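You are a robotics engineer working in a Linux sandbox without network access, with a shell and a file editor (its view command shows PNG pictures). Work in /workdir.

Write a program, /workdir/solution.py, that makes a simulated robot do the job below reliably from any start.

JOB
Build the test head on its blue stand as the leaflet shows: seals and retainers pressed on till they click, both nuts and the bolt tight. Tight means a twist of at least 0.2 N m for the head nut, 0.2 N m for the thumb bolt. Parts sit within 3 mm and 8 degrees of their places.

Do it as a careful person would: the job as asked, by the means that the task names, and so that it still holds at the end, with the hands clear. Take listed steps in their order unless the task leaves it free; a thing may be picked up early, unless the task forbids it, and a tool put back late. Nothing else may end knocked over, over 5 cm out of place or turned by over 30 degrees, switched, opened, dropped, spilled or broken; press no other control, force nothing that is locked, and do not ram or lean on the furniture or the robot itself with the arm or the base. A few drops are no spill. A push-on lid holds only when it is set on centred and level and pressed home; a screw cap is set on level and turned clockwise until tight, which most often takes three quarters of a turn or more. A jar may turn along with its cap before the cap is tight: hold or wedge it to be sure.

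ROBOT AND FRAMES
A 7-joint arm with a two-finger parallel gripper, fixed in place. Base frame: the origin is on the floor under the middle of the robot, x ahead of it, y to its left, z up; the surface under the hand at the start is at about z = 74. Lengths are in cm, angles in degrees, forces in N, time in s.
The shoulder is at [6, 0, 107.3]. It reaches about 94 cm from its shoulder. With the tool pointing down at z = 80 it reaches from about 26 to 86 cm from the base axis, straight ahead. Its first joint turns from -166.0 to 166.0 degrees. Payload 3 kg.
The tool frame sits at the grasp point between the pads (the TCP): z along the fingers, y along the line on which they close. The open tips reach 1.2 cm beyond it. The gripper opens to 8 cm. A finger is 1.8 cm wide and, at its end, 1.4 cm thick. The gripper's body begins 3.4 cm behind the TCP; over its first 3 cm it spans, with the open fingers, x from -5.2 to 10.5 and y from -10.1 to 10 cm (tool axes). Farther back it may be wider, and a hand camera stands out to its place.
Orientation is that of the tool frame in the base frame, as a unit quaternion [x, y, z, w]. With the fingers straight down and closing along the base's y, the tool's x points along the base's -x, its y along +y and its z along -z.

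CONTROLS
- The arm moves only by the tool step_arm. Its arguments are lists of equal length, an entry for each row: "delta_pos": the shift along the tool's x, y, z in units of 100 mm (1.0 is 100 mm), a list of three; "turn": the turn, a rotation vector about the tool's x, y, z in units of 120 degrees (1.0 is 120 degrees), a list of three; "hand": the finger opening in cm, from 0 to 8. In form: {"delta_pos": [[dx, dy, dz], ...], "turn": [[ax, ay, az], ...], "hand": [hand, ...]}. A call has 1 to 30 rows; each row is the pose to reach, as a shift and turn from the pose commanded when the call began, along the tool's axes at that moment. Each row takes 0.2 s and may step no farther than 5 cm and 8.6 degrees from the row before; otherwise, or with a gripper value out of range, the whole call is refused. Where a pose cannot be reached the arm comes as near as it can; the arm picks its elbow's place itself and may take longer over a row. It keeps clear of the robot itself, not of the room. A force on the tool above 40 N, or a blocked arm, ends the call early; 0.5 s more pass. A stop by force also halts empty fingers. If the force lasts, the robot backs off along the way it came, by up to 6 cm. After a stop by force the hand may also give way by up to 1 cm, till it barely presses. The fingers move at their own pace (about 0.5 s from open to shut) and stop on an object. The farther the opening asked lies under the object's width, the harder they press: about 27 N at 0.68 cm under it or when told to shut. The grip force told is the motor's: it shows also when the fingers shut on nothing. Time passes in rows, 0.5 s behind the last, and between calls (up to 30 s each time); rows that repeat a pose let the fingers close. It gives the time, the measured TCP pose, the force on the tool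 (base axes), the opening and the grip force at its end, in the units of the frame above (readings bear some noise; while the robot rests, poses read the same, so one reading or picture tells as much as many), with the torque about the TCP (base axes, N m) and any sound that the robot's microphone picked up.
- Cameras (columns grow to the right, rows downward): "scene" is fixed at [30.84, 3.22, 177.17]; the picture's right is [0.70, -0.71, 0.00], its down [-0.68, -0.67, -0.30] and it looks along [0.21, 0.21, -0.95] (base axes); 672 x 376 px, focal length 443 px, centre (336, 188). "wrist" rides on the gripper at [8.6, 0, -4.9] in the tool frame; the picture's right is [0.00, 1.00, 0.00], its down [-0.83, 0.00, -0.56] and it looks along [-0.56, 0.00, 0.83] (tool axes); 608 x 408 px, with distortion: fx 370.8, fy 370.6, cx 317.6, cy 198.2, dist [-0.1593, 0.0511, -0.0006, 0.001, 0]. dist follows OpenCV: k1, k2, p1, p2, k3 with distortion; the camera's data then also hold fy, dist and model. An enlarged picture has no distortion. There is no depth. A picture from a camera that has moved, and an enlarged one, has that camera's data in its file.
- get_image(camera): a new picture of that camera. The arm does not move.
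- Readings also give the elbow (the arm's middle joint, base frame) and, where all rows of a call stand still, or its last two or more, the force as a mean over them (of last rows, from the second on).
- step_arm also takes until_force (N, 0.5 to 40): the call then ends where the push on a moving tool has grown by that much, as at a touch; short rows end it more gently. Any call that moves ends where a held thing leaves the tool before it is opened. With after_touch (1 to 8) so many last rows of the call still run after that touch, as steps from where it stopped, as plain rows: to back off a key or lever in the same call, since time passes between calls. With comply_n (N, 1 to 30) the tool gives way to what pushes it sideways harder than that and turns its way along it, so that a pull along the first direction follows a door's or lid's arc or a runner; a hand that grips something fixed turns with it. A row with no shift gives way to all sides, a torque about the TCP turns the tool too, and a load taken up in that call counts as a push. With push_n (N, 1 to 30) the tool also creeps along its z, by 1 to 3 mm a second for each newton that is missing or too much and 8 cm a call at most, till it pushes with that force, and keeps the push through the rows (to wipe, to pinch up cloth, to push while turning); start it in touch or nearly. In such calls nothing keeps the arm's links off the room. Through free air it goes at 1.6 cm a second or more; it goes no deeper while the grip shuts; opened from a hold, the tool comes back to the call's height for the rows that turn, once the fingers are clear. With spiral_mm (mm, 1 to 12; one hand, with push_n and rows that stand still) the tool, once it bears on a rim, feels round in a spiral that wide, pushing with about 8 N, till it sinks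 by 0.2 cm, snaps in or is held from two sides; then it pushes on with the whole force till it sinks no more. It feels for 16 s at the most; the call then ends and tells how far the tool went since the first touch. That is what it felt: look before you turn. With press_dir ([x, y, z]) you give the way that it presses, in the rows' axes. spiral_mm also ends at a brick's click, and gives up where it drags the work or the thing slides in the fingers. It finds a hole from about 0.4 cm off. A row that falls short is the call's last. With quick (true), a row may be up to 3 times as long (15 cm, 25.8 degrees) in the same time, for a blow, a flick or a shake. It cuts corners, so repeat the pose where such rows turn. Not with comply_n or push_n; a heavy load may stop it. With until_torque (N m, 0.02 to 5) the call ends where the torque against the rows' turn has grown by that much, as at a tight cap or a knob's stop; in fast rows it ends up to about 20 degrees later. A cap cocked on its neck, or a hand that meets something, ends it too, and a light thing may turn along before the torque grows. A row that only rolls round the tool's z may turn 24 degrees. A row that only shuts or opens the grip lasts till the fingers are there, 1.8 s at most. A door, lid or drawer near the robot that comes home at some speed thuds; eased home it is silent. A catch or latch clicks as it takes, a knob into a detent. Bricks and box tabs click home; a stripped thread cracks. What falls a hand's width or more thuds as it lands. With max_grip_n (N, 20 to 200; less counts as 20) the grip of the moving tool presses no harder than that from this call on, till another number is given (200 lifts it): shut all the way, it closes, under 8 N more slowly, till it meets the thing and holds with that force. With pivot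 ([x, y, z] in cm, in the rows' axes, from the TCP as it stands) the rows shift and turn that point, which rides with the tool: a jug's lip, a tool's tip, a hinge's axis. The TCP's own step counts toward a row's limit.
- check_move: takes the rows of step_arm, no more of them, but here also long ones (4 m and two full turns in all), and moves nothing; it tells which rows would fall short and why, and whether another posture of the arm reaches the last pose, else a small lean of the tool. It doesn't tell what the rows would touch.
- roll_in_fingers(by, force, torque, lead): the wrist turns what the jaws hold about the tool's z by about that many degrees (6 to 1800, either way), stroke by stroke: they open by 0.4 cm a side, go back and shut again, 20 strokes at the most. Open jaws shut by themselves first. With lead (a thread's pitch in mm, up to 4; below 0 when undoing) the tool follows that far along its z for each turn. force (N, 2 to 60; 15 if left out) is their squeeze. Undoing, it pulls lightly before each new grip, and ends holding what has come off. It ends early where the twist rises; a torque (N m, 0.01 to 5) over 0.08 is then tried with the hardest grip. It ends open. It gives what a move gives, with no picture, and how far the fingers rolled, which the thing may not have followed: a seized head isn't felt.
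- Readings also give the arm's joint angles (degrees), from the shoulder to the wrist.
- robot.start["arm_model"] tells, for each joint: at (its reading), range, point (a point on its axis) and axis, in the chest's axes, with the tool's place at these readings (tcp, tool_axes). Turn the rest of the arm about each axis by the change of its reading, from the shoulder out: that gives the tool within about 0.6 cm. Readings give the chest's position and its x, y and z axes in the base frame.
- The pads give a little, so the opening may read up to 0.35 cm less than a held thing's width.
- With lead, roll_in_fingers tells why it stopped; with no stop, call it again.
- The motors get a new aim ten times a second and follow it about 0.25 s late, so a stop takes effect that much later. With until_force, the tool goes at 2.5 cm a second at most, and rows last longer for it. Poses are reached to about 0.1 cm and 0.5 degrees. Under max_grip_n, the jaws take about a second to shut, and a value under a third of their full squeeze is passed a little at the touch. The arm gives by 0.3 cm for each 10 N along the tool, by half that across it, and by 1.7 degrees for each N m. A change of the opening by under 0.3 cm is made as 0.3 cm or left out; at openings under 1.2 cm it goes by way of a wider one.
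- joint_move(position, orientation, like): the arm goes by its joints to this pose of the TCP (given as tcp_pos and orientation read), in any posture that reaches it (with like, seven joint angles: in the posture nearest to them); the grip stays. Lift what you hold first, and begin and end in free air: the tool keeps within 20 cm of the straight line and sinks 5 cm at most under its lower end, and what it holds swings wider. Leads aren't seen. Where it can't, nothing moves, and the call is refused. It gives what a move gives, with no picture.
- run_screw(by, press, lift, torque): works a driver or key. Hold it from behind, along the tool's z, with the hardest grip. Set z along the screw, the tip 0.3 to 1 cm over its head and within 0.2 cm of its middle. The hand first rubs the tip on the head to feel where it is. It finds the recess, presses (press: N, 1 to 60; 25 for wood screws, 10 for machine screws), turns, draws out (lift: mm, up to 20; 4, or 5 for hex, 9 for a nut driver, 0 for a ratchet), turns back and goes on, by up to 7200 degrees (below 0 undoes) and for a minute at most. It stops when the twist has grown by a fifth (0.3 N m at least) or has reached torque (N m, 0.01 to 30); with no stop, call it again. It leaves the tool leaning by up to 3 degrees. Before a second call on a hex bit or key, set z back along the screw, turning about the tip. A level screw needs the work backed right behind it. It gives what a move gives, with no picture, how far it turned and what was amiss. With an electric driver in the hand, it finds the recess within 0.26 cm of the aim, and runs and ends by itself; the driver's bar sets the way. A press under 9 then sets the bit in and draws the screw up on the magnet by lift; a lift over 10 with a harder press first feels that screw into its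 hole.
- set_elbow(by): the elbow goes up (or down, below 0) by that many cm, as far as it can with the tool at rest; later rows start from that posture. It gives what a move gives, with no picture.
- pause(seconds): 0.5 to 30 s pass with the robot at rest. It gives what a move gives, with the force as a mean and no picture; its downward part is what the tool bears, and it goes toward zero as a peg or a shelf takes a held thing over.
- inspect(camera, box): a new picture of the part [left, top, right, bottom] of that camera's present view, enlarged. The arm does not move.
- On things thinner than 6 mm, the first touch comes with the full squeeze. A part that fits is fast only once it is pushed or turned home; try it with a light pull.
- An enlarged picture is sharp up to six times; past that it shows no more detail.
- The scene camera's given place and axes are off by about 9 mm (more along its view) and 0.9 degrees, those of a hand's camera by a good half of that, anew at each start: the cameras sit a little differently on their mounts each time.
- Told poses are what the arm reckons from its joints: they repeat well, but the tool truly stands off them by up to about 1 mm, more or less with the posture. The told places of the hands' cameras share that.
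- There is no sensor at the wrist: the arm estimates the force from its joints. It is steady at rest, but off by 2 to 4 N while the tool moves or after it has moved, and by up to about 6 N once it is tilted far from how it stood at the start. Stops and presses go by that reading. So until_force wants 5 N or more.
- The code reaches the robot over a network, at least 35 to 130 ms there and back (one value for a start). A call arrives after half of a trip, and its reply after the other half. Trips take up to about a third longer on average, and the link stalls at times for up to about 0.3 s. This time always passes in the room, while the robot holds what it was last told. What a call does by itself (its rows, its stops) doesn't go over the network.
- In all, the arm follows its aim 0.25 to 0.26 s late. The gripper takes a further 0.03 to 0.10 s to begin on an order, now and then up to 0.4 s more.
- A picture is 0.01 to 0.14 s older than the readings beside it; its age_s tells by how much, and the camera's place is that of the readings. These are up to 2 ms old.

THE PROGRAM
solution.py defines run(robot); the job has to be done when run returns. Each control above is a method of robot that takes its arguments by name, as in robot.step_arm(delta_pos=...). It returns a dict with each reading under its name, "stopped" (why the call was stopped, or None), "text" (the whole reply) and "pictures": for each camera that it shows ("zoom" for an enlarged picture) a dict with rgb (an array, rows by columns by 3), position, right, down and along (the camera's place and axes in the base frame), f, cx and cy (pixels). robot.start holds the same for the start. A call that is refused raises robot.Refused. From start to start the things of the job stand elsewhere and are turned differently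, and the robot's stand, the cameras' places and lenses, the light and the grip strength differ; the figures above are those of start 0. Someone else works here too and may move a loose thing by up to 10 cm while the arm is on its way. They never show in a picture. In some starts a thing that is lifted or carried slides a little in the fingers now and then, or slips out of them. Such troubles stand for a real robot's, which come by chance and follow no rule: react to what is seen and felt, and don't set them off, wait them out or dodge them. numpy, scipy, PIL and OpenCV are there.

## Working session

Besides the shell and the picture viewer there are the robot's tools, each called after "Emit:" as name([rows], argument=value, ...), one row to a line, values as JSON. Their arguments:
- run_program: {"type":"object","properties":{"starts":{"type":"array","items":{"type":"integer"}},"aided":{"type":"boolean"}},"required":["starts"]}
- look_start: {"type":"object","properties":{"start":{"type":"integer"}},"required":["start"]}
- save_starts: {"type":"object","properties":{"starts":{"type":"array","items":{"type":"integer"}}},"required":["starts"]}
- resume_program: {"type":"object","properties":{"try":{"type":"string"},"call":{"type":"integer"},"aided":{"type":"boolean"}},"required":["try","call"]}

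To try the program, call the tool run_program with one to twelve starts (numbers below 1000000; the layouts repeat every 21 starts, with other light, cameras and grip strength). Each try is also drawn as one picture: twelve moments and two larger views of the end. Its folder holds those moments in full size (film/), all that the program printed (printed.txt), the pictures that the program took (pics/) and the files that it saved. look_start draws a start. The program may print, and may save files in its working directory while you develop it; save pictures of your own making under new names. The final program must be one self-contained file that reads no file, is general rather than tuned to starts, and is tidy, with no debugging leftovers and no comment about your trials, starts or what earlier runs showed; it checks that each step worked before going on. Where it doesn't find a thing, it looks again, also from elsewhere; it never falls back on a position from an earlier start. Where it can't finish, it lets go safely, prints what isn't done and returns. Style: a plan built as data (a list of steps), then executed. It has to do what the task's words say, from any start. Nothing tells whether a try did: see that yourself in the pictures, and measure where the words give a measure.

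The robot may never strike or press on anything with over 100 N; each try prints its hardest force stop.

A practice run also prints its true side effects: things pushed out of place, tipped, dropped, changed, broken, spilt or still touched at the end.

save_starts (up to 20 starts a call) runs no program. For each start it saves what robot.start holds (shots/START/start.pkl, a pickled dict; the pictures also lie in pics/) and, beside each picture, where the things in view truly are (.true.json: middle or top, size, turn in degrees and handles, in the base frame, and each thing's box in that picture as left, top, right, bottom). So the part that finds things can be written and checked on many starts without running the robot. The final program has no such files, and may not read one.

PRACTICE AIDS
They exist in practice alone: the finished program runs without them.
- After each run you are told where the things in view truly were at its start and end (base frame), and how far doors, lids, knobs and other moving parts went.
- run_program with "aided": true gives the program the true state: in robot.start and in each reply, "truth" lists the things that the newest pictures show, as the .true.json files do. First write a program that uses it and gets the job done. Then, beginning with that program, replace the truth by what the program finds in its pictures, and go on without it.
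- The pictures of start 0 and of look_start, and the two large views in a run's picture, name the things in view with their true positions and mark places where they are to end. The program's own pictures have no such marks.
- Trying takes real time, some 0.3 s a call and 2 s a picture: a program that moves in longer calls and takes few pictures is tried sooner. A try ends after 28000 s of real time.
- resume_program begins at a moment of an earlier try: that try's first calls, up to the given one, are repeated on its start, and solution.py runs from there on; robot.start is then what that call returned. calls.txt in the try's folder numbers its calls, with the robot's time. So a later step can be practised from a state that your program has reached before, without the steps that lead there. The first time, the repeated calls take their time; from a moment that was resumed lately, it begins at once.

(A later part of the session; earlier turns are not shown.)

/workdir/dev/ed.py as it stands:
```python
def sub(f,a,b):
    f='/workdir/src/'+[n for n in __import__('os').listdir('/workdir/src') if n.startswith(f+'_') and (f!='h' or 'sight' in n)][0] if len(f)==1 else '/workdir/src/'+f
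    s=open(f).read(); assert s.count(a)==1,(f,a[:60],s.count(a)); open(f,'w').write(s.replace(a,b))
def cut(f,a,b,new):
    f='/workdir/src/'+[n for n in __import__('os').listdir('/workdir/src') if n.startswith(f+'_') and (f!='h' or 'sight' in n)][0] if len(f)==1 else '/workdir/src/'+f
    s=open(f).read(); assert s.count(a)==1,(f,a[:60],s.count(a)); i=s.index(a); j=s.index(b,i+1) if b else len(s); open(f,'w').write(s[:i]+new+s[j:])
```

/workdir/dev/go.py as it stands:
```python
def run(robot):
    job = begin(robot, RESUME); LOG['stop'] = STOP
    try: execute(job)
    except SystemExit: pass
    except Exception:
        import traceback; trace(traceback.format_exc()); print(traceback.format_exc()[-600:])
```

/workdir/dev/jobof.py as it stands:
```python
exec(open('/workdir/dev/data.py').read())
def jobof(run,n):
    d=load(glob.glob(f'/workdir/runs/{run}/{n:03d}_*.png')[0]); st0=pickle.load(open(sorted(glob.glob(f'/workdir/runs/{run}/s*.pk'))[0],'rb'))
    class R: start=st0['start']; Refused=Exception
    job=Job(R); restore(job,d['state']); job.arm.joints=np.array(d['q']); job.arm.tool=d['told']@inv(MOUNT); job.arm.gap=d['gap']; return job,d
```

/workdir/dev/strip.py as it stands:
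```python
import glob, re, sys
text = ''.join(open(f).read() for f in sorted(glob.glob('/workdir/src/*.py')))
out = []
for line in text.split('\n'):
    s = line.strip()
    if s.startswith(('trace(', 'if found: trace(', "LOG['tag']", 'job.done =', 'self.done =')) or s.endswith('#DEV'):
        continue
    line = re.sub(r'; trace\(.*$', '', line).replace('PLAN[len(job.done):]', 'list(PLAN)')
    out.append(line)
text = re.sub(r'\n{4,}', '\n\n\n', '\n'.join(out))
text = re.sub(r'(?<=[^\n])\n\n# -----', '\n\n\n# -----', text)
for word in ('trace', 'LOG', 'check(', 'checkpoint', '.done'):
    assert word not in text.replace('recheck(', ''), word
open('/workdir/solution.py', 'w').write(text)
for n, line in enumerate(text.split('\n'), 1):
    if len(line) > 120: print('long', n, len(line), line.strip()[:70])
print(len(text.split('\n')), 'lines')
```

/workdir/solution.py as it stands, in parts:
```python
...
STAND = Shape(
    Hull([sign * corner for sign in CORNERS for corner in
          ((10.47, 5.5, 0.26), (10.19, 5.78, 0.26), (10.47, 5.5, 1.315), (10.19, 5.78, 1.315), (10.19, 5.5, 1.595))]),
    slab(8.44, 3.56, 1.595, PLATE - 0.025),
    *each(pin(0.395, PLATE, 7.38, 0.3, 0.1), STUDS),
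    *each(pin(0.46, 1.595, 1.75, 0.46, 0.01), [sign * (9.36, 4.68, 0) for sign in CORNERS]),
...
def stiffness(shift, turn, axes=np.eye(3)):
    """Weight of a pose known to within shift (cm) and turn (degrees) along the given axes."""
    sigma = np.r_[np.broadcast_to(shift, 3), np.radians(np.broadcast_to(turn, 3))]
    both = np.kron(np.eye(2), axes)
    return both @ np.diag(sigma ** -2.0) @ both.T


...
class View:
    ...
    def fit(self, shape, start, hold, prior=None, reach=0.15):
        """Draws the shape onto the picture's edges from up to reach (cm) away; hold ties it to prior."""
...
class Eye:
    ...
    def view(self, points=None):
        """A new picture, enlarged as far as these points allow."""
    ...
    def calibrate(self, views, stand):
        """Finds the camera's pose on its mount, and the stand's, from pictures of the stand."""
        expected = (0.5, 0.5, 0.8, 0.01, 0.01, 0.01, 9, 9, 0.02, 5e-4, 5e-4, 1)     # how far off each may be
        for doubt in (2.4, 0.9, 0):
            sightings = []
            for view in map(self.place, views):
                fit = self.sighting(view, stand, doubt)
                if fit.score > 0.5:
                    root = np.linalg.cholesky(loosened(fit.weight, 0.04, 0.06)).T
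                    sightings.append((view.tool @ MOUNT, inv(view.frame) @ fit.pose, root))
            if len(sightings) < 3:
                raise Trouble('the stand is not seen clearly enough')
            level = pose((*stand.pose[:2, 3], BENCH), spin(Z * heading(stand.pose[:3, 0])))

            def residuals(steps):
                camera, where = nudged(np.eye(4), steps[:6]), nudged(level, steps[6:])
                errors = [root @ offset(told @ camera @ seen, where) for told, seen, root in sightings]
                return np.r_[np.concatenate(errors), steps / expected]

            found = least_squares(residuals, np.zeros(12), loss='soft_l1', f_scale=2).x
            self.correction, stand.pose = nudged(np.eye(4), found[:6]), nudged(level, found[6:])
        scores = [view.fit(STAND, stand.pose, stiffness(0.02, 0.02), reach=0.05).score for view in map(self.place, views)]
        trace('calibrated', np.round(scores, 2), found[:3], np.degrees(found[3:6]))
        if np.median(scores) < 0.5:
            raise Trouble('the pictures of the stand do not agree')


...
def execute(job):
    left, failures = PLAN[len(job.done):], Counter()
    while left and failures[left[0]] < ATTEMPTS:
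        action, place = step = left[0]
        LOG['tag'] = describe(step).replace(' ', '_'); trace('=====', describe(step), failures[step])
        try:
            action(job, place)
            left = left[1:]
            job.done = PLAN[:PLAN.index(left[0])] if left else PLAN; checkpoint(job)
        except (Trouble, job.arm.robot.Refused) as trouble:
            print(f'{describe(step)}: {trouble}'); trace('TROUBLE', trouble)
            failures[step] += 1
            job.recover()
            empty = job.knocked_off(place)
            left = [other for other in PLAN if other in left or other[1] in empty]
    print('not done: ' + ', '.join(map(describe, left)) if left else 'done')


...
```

```bash
cd /workdir && cat src/j_job.py
```

```text
# ---------------------------------------------------------------- the job

@dataclass(frozen=True, eq=False)
class Place:
    """Where a part belongs."""
    name: str
    kind: Kind
    base: Kind              # what it is built onto
    at: np.ndarray          # its foot, in the axes of that
    entry: float            # how high over its place it is clear of what it slides onto
    short: float = 0.0      # how high over its place it is let go
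    rests: float = 0.0      # how high over its place it stays till it is pressed or screwed home
    slack: float = 0.17     # how much higher it may be let go, if it gets no farther
    apart: float = 1.0      # how high over its entry it is measured, so that it stands out from what is behind it
    until: Kind = None      # it can be knocked off till a part of this kind is in


class Job:
    def __init__(self, robot):
        self.arm, self.scene = Arm(robot), Scene()
        self.mover, self.planner = Mover(self.arm, self.scene), Planner(self.arm, self.scene)
        self.sight = Sight(self.arm, self.scene, self.mover)
        self.held = None        # the part in the fingers, with its pose in tool axes
        self.built = {}         # the parts that are in, by their places
        self.done = []
        self.tried = {}         # how many clicks had been heard when a part was last taken for each place

    # taking and setting down

    def approach(self, part, plan):
        """Brings the hand over a part for the grasp that plan gives, once the part is measured from there."""
        grasp = plan(part)
        for look in range(4):
            if not grasp:
                break
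            self.mover.go(grasp.tool @ HOVER, opening=grasp.opening)
            before = part.middle
            if not self.sight.measure(part, part.kind.least - 0.08):
                break
            grasp = plan(part)
            if grasp:
                step = offset(grasp.tool @ HOVER, self.arm.tool)
                if norm(step[:3]) < 1.6 and norm(step[3:]) < np.radians(16):
                    return grasp
                if look > 1 and norm(part.middle - before) < 0.3:
                    self.mover.go(grasp.tool @ HOVER, opening=grasp.opening)
                    return grasp
        return None

    def take(self, part, grasp):
        arm, tool = self.arm, grasp.tool
        arm.opening = grasp.opening
        arm.follow([tool @ HOVER, tool @ pose(-Z * 2.5)], 1.5)
        arm.follow([tool], 0.5, until_force=10)
        trace('at grasp', offset(arm.tool, tool)[:3], arm.force, 'tilt %.0f' % angle(tool[:3, 2], -Z), grasp.tilt)
        if norm(arm.tool[:3, 3] - tool[:3, 3]) > 0.35:
            self.planner.failed.append(tool)
            raise Trouble(f'the fingers met something on their way to the {part.kind.name}')
        arm.grip(0)
        trace('gripped', part.kind.name, arm.gap, arm.force)
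        if not -grasp.grip.leeway < arm.gap - grasp.grip.width < 0.3 + grasp.grip.width / 20:
            if arm.gap < 0.2:
                self.sight.miss(part)
            self.planner.failed.append(tool)
            arm.grip(grasp.opening)
            raise Trouble(f'the fingers did not close on the {part.kind.name} as meant')
        self.scene.remove(part)
        self.held = Thing(part.kind, squared(inv(arm.tool) @ part.pose, grasp.grip), score=part.score)
        arm.holding = arm.gap
        over = self.scene.assembly()
        tops = [thing.skin[norm(thing.skin[:, :2] - part.middle[:2], axis=1) < part.kind.size / 2, 2] for thing in over]
        rise = np.concatenate(tops + [part.pose[2:3, 3]]).max() - part.skin[:, 2].min()
        arm.follow([shifted(arm.tool, Z * 1), shifted(arm.tool, Z * (2.5 + max(0, rise)))], 1)

    def let_go(self, opening):
        arm, part = self.arm, self.held
        part.pose, self.held, arm.holding = arm.tool @ part.pose, None, None
        self.scene.things.append(part)
        arm.grip(opening)
        return part

    def set_down(self, tilt):
        """Puts the held part on a free place of the bench, with the hand at this tilt."""
        arm, width = self.arm, self.arm.gap
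        tool = self.planner.setting_down(self.held, tilt, min(OPEN, width + 1.6))
        self.mover.go(shifted(tool, Z * 2.5), self.held)
        arm.follow([shifted(tool, Z * 1)], 1)
        arm.follow([shifted(tool, -Z * 0.08)], 0.25, until_force=7)
        part = self.let_go(width + 0.5)
        trace('set down', part.kind.name, part.middle, 'lean %.0f' % part.lean, arm.force)
        arm.rows([np.eye(4)] * 3)
        arm.grip(width + 1.6)
        arm.follow([arm.tool @ HOVER], 1.2)
        if part.kind is SPRINGS and part.lean > 90:
            part.pose = part.pose @ pose(2 * part.kind.middle, spin(X * 180))
        if part.kind.tipping(part.pose[2, :3]) < 1:
            part.pose = pose((*part.pose[:2, 3], BENCH), swing(part.pose[:3, 2], Z) @ part.pose[:3, :3])

    def shift(self, part, plan=None):
        """Sets a part down elsewhere, as nearly upright as can be; tells whether there was a way to."""
        grasp = self.approach(part, plan or self.planner.moving_grasp)
        if grasp:
            self.take(part, grasp)
            self.set_down(grasp.tilt)
        return bool(grasp)

    def choose(self, kind):
        """The loose part of this kind to use next: one that is left on the stand, or else a handy one."""
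        def awkward(part):
            on_stand = self.scene.over_stand(part.middle, (8.5, 3.6))
            return (-2 * on_stand + 12 * max(0, 0.55 - part.score) + part.lean / 180 + part.failures
                    + max(0, norm(part.middle[:2]) - 75) / 20)

        self.sight.search(kind)
        return min(self.scene.loose(kind), key=awkward)

    def fetch(self, kind):
        """Takes a part of this kind as it is built in; first turns it, or clears the way to it, if need be."""
        planner = self.planner
        for _ in range(10):
            part = self.choose(kind)
            if not self.sight.examine(part):
                continue
            part.failures += 1
            grasp = self.approach(part, planner.building_grasp)
            if grasp:
                return self.take(part, grasp)
            if part in self.scene.things and not self.shift(part) and part in self.scene.things:
                blocker = planner.blocker(part)
                trace('blocker', blocker and blocker.kind.name)
                if not blocker:
                    self.shift(part, planner.freeing_grasp)
                elif self.sight.examine(blocker):
                    self.shift(blocker)
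        raise Trouble(f'no {kind.name} could be taken')

    def secure(self, _):
        """Lays the bolt on a free place of the bench if it lies on an edge, from where it could roll away."""
        part = self.choose(BOLTS)
        if not self.sight.examine(part):
            raise Trouble('the thumb bolt is not where it was seen')
        under = self.scene.floor(around(apply(part.pose, [Z * 0, BOLTS.thickest]), 1.5))
        trace('secure', part.lean, under - BENCH)
        if np.ptp(under) > 0.1:
            self.shift(part)

    # building in

    def target(self, place):
        base = next(thing for thing in self.scene.assembly() if thing.kind is place.base)
        return base.pose @ pose(place.at)

    def over(self, target):
        """The tool pose, turned as little as can be, at which the held part is at the target."""
        now = self.arm.tool @ self.held.pose
        if self.held.kind.round:
            target = pose(target[:3, 3], swing(now[:3, 2], target[:3, 2]) @ now[:3, :3])
        return target @ inv(self.held.pose)

    def bring(self, place, rise):
        """Carries the held part to stand this high over its place."""
        part, target = self.held, self.target(place)
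        yaws = np.arange(0, 360, 10) if part.kind.round else [0]
        tools = [target @ pose(Z * (place.short + 0.25), spin(Z * yaw)) @ inv(part.pose) for yaw in yaws]
        way = pose(part.pose[:3, 2] * (rise - place.short - 0.25))
        hands = [BODY + fingers(self.arm.gap + more) for more in (0.7, 0.4)]
        _, i, k = self.planner.best(tools, 0, hands, Obstacles(self.scene), way)
        if i is None:
            raise Trouble(f'there is no room for the hand at the {place.name}')
        self.mover.go(tools[i] @ way, part)
        return (0.7, 0.4)[k]

    def sight_in(self, place):
        """Measures the held part and then its place, in one picture if that serves; gives the place's pose."""
        part, sight, target = self.held, self.sight, self.target(place)
        if part.kind is BOLTS:
            score = sight.measure_bolt(part)
            self.arm.follow([self.over(shifted(target, Z * (place.entry + 1)))], 1)
            view = sight.close_view(around(target[:3, 3] + Z * place.entry, 2), 0.9)
        else:
            skin = apply(self.arm.tool @ part.pose, part.kind.shape.skin())
            view = sight.close_view(np.r_[skin, around(target[:3, 3], 2.5)], 0.9)
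            view.screen = view.hand
            score = sight.measure_held(part, view)
        if score < 0.25:
            raise Trouble(f'the {part.kind.name} is not seen as it should sit in the fingers')
        view.screen = view.hand + part.kind.shape.at(view.tool @ part.pose)
        return sight.drift(view, target[:3, 3] + Z * place.entry * (part.kind is BOLTS)) @ target

    def lower(self, place, target):
        """Lowers the held part as far as it is carried; tells whether it got there."""
        arm = self.arm

        def left():
            return (arm.tool @ self.held.pose)[2, 3] - target[2, 3] - place.short

        arm.follow([self.over(shifted(target, Z * (place.entry + 0.5)))], 1)
        for _ in range(3):
            heights = [height for height in (0.45, 0.3, 0.15, 0.02) if height < left()] + [-0.12]
            arm.follow([self.over(shifted(target, Z * (place.short + h))) for h in heights], 0.3, until_force=10)
            trace('down', apply(inv(target), (arm.tool @ self.held.pose)[:3, 3]), arm.force)
            if left() < 0.17 or norm(arm.force[:2]) < 4:
                break
            target = shifted(target, np.r_[arm.force[:2] * 0.012, 0])
        if left() >= place.slack and place.kind.size < 4:
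            arm.rows([np.eye(4)] * 5, push_n=9, spiral_mm=3, press_dir=(-arm.tool[2, :3]).tolist())
            trace('felt', apply(inv(target), (arm.tool @ self.held.pose)[:3, 3]), arm.force)
        return left() < place.slack

    def sits(self, place, part=None):
        """Looks whether a part sits at its place, from several sides if need be; notes it as built in if so."""
        scene, sight, kind, target = self.scene, self.sight, place.kind, self.target(place)
        heights = np.r_[place.rests, np.arange(0, place.entry + 0.3, 0.3)]
        stand_in, best = Thing(kind, shifted(target, Z * place.rests)), Fit(target)
        leeway, most_lean = (0.4, 3.5) if kind.shank else (0.2, 5)
        scene.remove(part)
        for look in range(3):
            if look or not part or kind is SPRINGS:
                scene.things.append(stand_in)
                try:
                    sight.face(stand_in, 17 + kind.size / 2)
                finally:
                    scene.remove(stand_in)
            fit = sight.on_axis(kind, target, heights)
            away = apply(inv(target), fit.pose[:3, 3])
            if (fit.score > 0.52 and norm(away[:2]) < 0.25 and -leeway < away[2] < place.rests + leeway
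                    and angle(fit.pose[:3, 2], Z) < most_lean):
                exact = fit.pose if place.base is STANDS else target
                at = (*exact[:2, 3], target[2, 3] + np.clip(away[2], 0, place.rests))
                self.built[place] = scene.add(kind, pose(at, spin(Z * heading(exact[:3, 0]))), loose=False)
                return True
            best = fit if fit.score > best.score else best
        if best.score > 0.52:
            scene.things.append(Thing(kind, best.pose, score=best.score))
        sight.hint = target[:3, 3] if part else sight.hint
        return False

    def put(self, place):
        """Fetches a part and sets it into its place."""
        arm = self.arm
        if place in self.tried and self.sits(place):
            return
        self.tried.pop(place, None)
        self.fetch(place.kind)
        self.tried[place] = len(arm.clicks)
        rise = place.entry + place.apart
        more = self.bring(place, rise)
        for _ in range(3):
            if self.lower(place, self.sight_in(place)):
                break
            reached = (arm.tool @ self.held.pose - self.target(place))[2, 3]
            arm.follow([shifted(arm.tool, Z * (rise - reached))], 1)
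        else:
            raise Trouble(f'the {place.kind.name} does not go down')
        part = self.let_go(arm.gap + more)
        arm.follow([arm.tool @ pose(-Z * 1.5), arm.tool @ pose(-Z * 4)], 1)
        if not self.sits(place, part):
            raise Trouble(f'the {place.kind.name} does not sit in its place')

    def above(self, part, height, gap, rolls=(0,)):
        """Brings the tool over a built-in part; gives its pose on the part's axis with the tips at this height."""
        target = pose((*part.pose[:2, 3], height + TIP))
        tools = [target @ pose(rot=upright(heading(self.scene.stand.pose[:3, 0]) + yaw)) for yaw in range(0, 360, 10)]
        hand = sum(((BODY + fingers(gap)).at(pose(rot=spin(Z * roll))) for roll in rolls), Shape())
        i = self.planner.best(tools, 0, [hand], Obstacles(self.scene, part), pose(-Z * 3))[1]
        if i is None:
            raise Trouble(f'there is no room for the hand over the {part.kind.name}')
        self.mover.go(tools[i] @ pose(-Z * 3.5), opening=max(gap, 2.0))
        view = self.sight.close_view(around(part.middle, 2.5), 0.9)
        view.screen = view.hand
        return self.sight.drift(view, part.middle) @ tools[i]

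    def clicked(self, place):
        """Whether the part at this place was heard to click home, and not to pop off since."""
        at = self.target(place)[:2, 3]
        return [home for home, where in self.arm.clicks[self.tried[place]:] if norm(where - at) < 2][-1:] == [True]

    def press(self, place, gap=0.95):
        """Pushes a part down, with the fingers nearly shut round the valve stem, till it clicks."""
        arm, part = self.arm, self.built[place]
        if not self.clicked(place):
            tool = self.above(part, part.skin[:, 2].max(), gap + 0.15)
            arm.follow([shifted(tool, Z * 0.8)], 1)
            arm.grip(gap)
            arm.follow([shifted(tool, -Z * 0.5)], 0.2, until_force=6)
            for force in (14, 24, 30, 30):
                if not self.clicked(place):
                    arm.rows([np.eye(4)] * 8, push_n=force)
                    trace('push', force, '%.2f' % (arm.tool[2, 3] - tool[2, 3]), arm.force)
            arm.follow([shifted(arm.tool, Z * 0.6)], 1)
            arm.grip(2)
            arm.follow([shifted(arm.tool, Z * 3.5)], 2)
        if not self.clicked(place):
            raise Trouble(f'the {place.kind.name} has not clicked')
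        part.pose = self.target(place)

    def recheck(self, place):
        """Presses a retainer home again, round its cap, if it has been heard to pop off."""
        self.press(place, 1.6)

    def strokes(self, opening):
        """Three short clockwise strokes with the hardest grip; the fingers go back open before each."""
        stroke = ((-1, opening), (-2, opening), (-2, opening), (-2, 0), (-2, 0), (-1, 0), (0, 0), (0, 0),
                  (0, opening), (0, opening)) * 3
        reply = self.arm.rows([pose(rot=spin(Z * STROKE * roll)) for roll, _ in stroke], [gap for _, gap in stroke])
        if reply['stopped']:
            raise Trouble(f'the turning was stopped ({reply["stopped"]})')

    def resists(self, part, opening):
        """One slow stroke; tells whether the part bore the twist that counts as tight."""
        arm, end = self.arm, self.arm.tool
        arm.follow([end @ pose(rot=spin(-Z * 2 * STROKE)), end @ pose(rot=spin(Z * (4 - 2 * STROKE)))])
        arm.grip(0)
        gripped = abs(arm.gap - part.kind.grips[0].width) < 0.4
        stroke = [pose(rot=spin(Z * roll)) for roll in range(2, 2 * STROKE - 3, 2)]
        tight = arm.rows(stroke, until_torque=TIGHT)['stopped']
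        trace('resists', gripped, arm.gap, tight)
        arm.grip(opening)
        arm.follow([end])
        return gripped and 'torque' in str(tight)

    def tighten(self, place):
        """Screws a part down till it is at its place and bears a hard twist."""
        arm, part, kind, target = self.arm, self.built[place], place.kind, self.target(place)
        opening, tips = kind.grips[0].width + 0.45, kind.grips[0].a[2] + (0.3 if kind is NUTS else 0)
        tool = self.above(part, target[2, 3] + tips, opening, (3 - STROKE, STROKE - 3))
        arm.grip(opening)
        axis, heights = tool[:2, 3], []
        for _ in range(14):
            home = pose((*axis, part.pose[2, 3] + tips + TIP), tool[:3, :3] @ spin(Z * STROKE))
            if arm.follow([home], 0.6, until_force=12)['stopped'] and arm.tool[2, 3] > home[2, 3] + 0.3:
                raise Trouble(f'the fingers do not get round the {kind.name}')
            for _ in range(int(np.clip(heights[-1] / 0.05, 2, 5)) if heights else 0):
                self.strokes(opening)
            height = self.sight.height(part, axis, tips - 1.5)
            if height is None:
                raise Trouble(f'the {kind.name} is not seen between the fingers')
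            heights.append(np.clip(height - target[2, 3], 0, place.rests + 0.2))
            part.pose[2, 3] = target[2, 3] + heights[-1]
            trace('screw %.3f' % (height - target[2, 3]), arm.force, check(kind, part.pose))
            down = len(heights) > 1 and heights[-1] < 0.2 and heights[-2] - heights[-1] < 0.07
            if down and self.resists(part, opening):
                break
        else:
            raise Trouble(f'the {kind.name} does not get tight')
        for _ in range(2):
            self.strokes(opening)
        arm.follow([shifted(arm.tool, Z * 4)], 1.5)
        part.pose = target

    def align(self, place):
        """Measures a part that others are built onto, from two sides."""
        part, sight, weight = self.built[place], self.sight, stiffness((0.2, 0.2, 0.02), (0.05, 0.05, 2))
        for _ in range(2):
            sight.face(part, 22)
            view = sight.close_view(part.skin, 2, part, self.scene.stand)
            fit = view.fit(part.kind.shape, part.pose, weight, reach=0.2)
            trace('align', '%.2f' % fit.score, offset(fit.pose, part.pose)[:3], np.degrees(offset(fit.pose, part.pose)[5]), check(part.kind, fit.pose))
            part.pose, weight = fit.pose, weight + loosened(fit.weight, 0.04, 0.1)
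        for other in self.scene.assembly():
            if other.kind in (INTAKE, EXHAUST):
                stem = apply(part.pose, STEMS[other.kind is EXHAUST])
                other.pose = pose((*stem[:2], other.pose[2, 3]))

    # getting ready, and getting out of trouble

    def prepare(self, _):
        self.sight.set_up()
        self.sight.survey()
        trace('survey', sorted(p.kind.name.split()[-1] + ' %.2f' % p.score for p in self.scene.loose()))

    def withdraw(self, _=None):
        """Lifts the hand clear of everything."""
        arm = self.arm
        if not self.held:
            arm.grip(max(arm.opening, arm.gap + 0.4, 1.3))
        rise = max(2, BENCH + 20 - arm.tool[2, 3])
        arm.follow([arm.tool @ pose(-Z * 2), shifted(arm.tool @ pose(-Z * 4), Z * rise)], 2)

    def recover(self):
        """Brings the hand to where it is empty and free."""
        arm, self.scene.upset = self.arm, True
        for _ in range(3):
            try:
                if self.held and arm.gap < 0.15:
                    self.sight.hint, self.held, arm.holding = (arm.tool @ self.held.pose)[:3, 3], None, None
                arm.holding = arm.gap if self.held else None
                self.withdraw()
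                if self.held:
                    part = replace(self.held, pose=arm.tool @ self.held.pose)
                    self.set_down(releases(part, arm.tool[None], arm.gap + 1)[0][0])
                return
            except Trouble as trouble:
                print(f'while recovering: {trouble}')

    def knocked_off(self, current):
        """Looks again at the part being worked on and at those that stand free; gives the places now empty."""
        kinds, empty = [place.kind for place in self.built], []
        for place, part in list(self.built.items()):
            if place is current or (place.until and place.until not in kinds):
                self.scene.remove(self.built.pop(place))
                try:
                    if not self.sits(place):
                        self.sight.hint = part.middle
                        empty.append(place)
                except Trouble:
                    self.built[place] = part
                    self.scene.things.append(part)
        return empty
```

```bash
cd /workdir && cp -r src dev/src_049b && python3 - <<'EOF'
exec(open('/workdir/dev/ed.py').read())
sub('g', """        scores = [view.fit(STAND, stand.pose, stiffness(0.02, 0.02), reach=0.05).score for view in map(self.place, views)]
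""", """        held = stiffness(0.02, 0.02)
        scores = [view.fit(STAND, stand.pose, held, reach=0.05).score for view in map(self.place, views)]
""")
sub('j', """        self.held = None        # the part in the fingers""", """        self.mishaps = Trouble, robot.Refused, ValueError   # the last comes from a fit with nothing to go on
        self.held = None        # the part in the fingers""")
sub('j', """            except Trouble as trouble:
                print(f'while recovering""", """            except self.mishaps as trouble:
                print(f'while recovering""")
sub('j', """                except Trouble:
                    self.built[place] = part""", """                except self.mishaps:
                    self.built[place] = part""")
sub('k', "except (Trouble, job.arm.robot.Refused) as trouble:", "except job.mishaps as trouble:")
EOF
python3 dev/strip.py && python3 -m pyflakes solution.py; python3 -c "import solution" && tail -42 solution.py && grep -n "mishaps" -r dev/devlib.py dev/go.py dev/jobof.py
```

```text
2437 lines
    (Job.prepare, None),
    (Job.secure, None),
    *[(Job.put, place) for place in VALVE_PLACES],
    (Job.put, HEAD_PLACE),
    *[(action, place) for place in NUT_PLACES for action in (Job.put, Job.tighten)],
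    (Job.align, HEAD_PLACE),
    *[(Job.put, place) for place in on_stems(SEATS, 3.6, 5.2, 0.7)],
    *[(action, place) for place in on_stems(SEALS, 4.35, 4.45, 0.1, 0.1) for action in (Job.put, Job.press)],
    *[(Job.put, place) for place in on_stems(SPRINGS, 3.955, 4.85, slack=0.6, apart=4)],
    *[(action, place) for place in RETAINER_PLACES for action in (Job.put, Job.press)],
    *[(Job.put, place) for place in on_stems(CAPS, 8.1, 0.7, slack=0.4, until=CARRIERS)],
    *[(Job.recheck, place) for place in RETAINER_PLACES],
    (Job.put, CARRIER_PLACE),
    (Job.put, BOLT_PLACE),
    (Job.tighten, BOLT_PLACE),
    (Job.withdraw, None),
]


def describe(step):
    action, place = step
    return f'{action.__name__} {place.name}' if place else action.__name__


def execute(job):
    left, failures = list(PLAN), Counter()
    while left and failures[left[0]] < ATTEMPTS:
        action, place = step = left[0]
        try:
            action(job, place)
            left = left[1:]
        except job.mishaps as trouble:
            print(f'{describe(step)}: {trouble}')
            failures[step] += 1
            job.recover()
            empty = job.knocked_off(place)
            left = [other for other in PLAN if other in left or other[1] in empty]
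    print('not done: ' + ', '.join(map(describe, left)) if left else 'done')


def run(robot):
    execute(Job(robot))
python3.13: No module named pyflakes
```

```bash
cd /workdir && cp solution.py dev/clean_050.py && md5sum solution.py
```

```text
da09e2f4f5eb6751351313ac8f6e6004  solution.py
```

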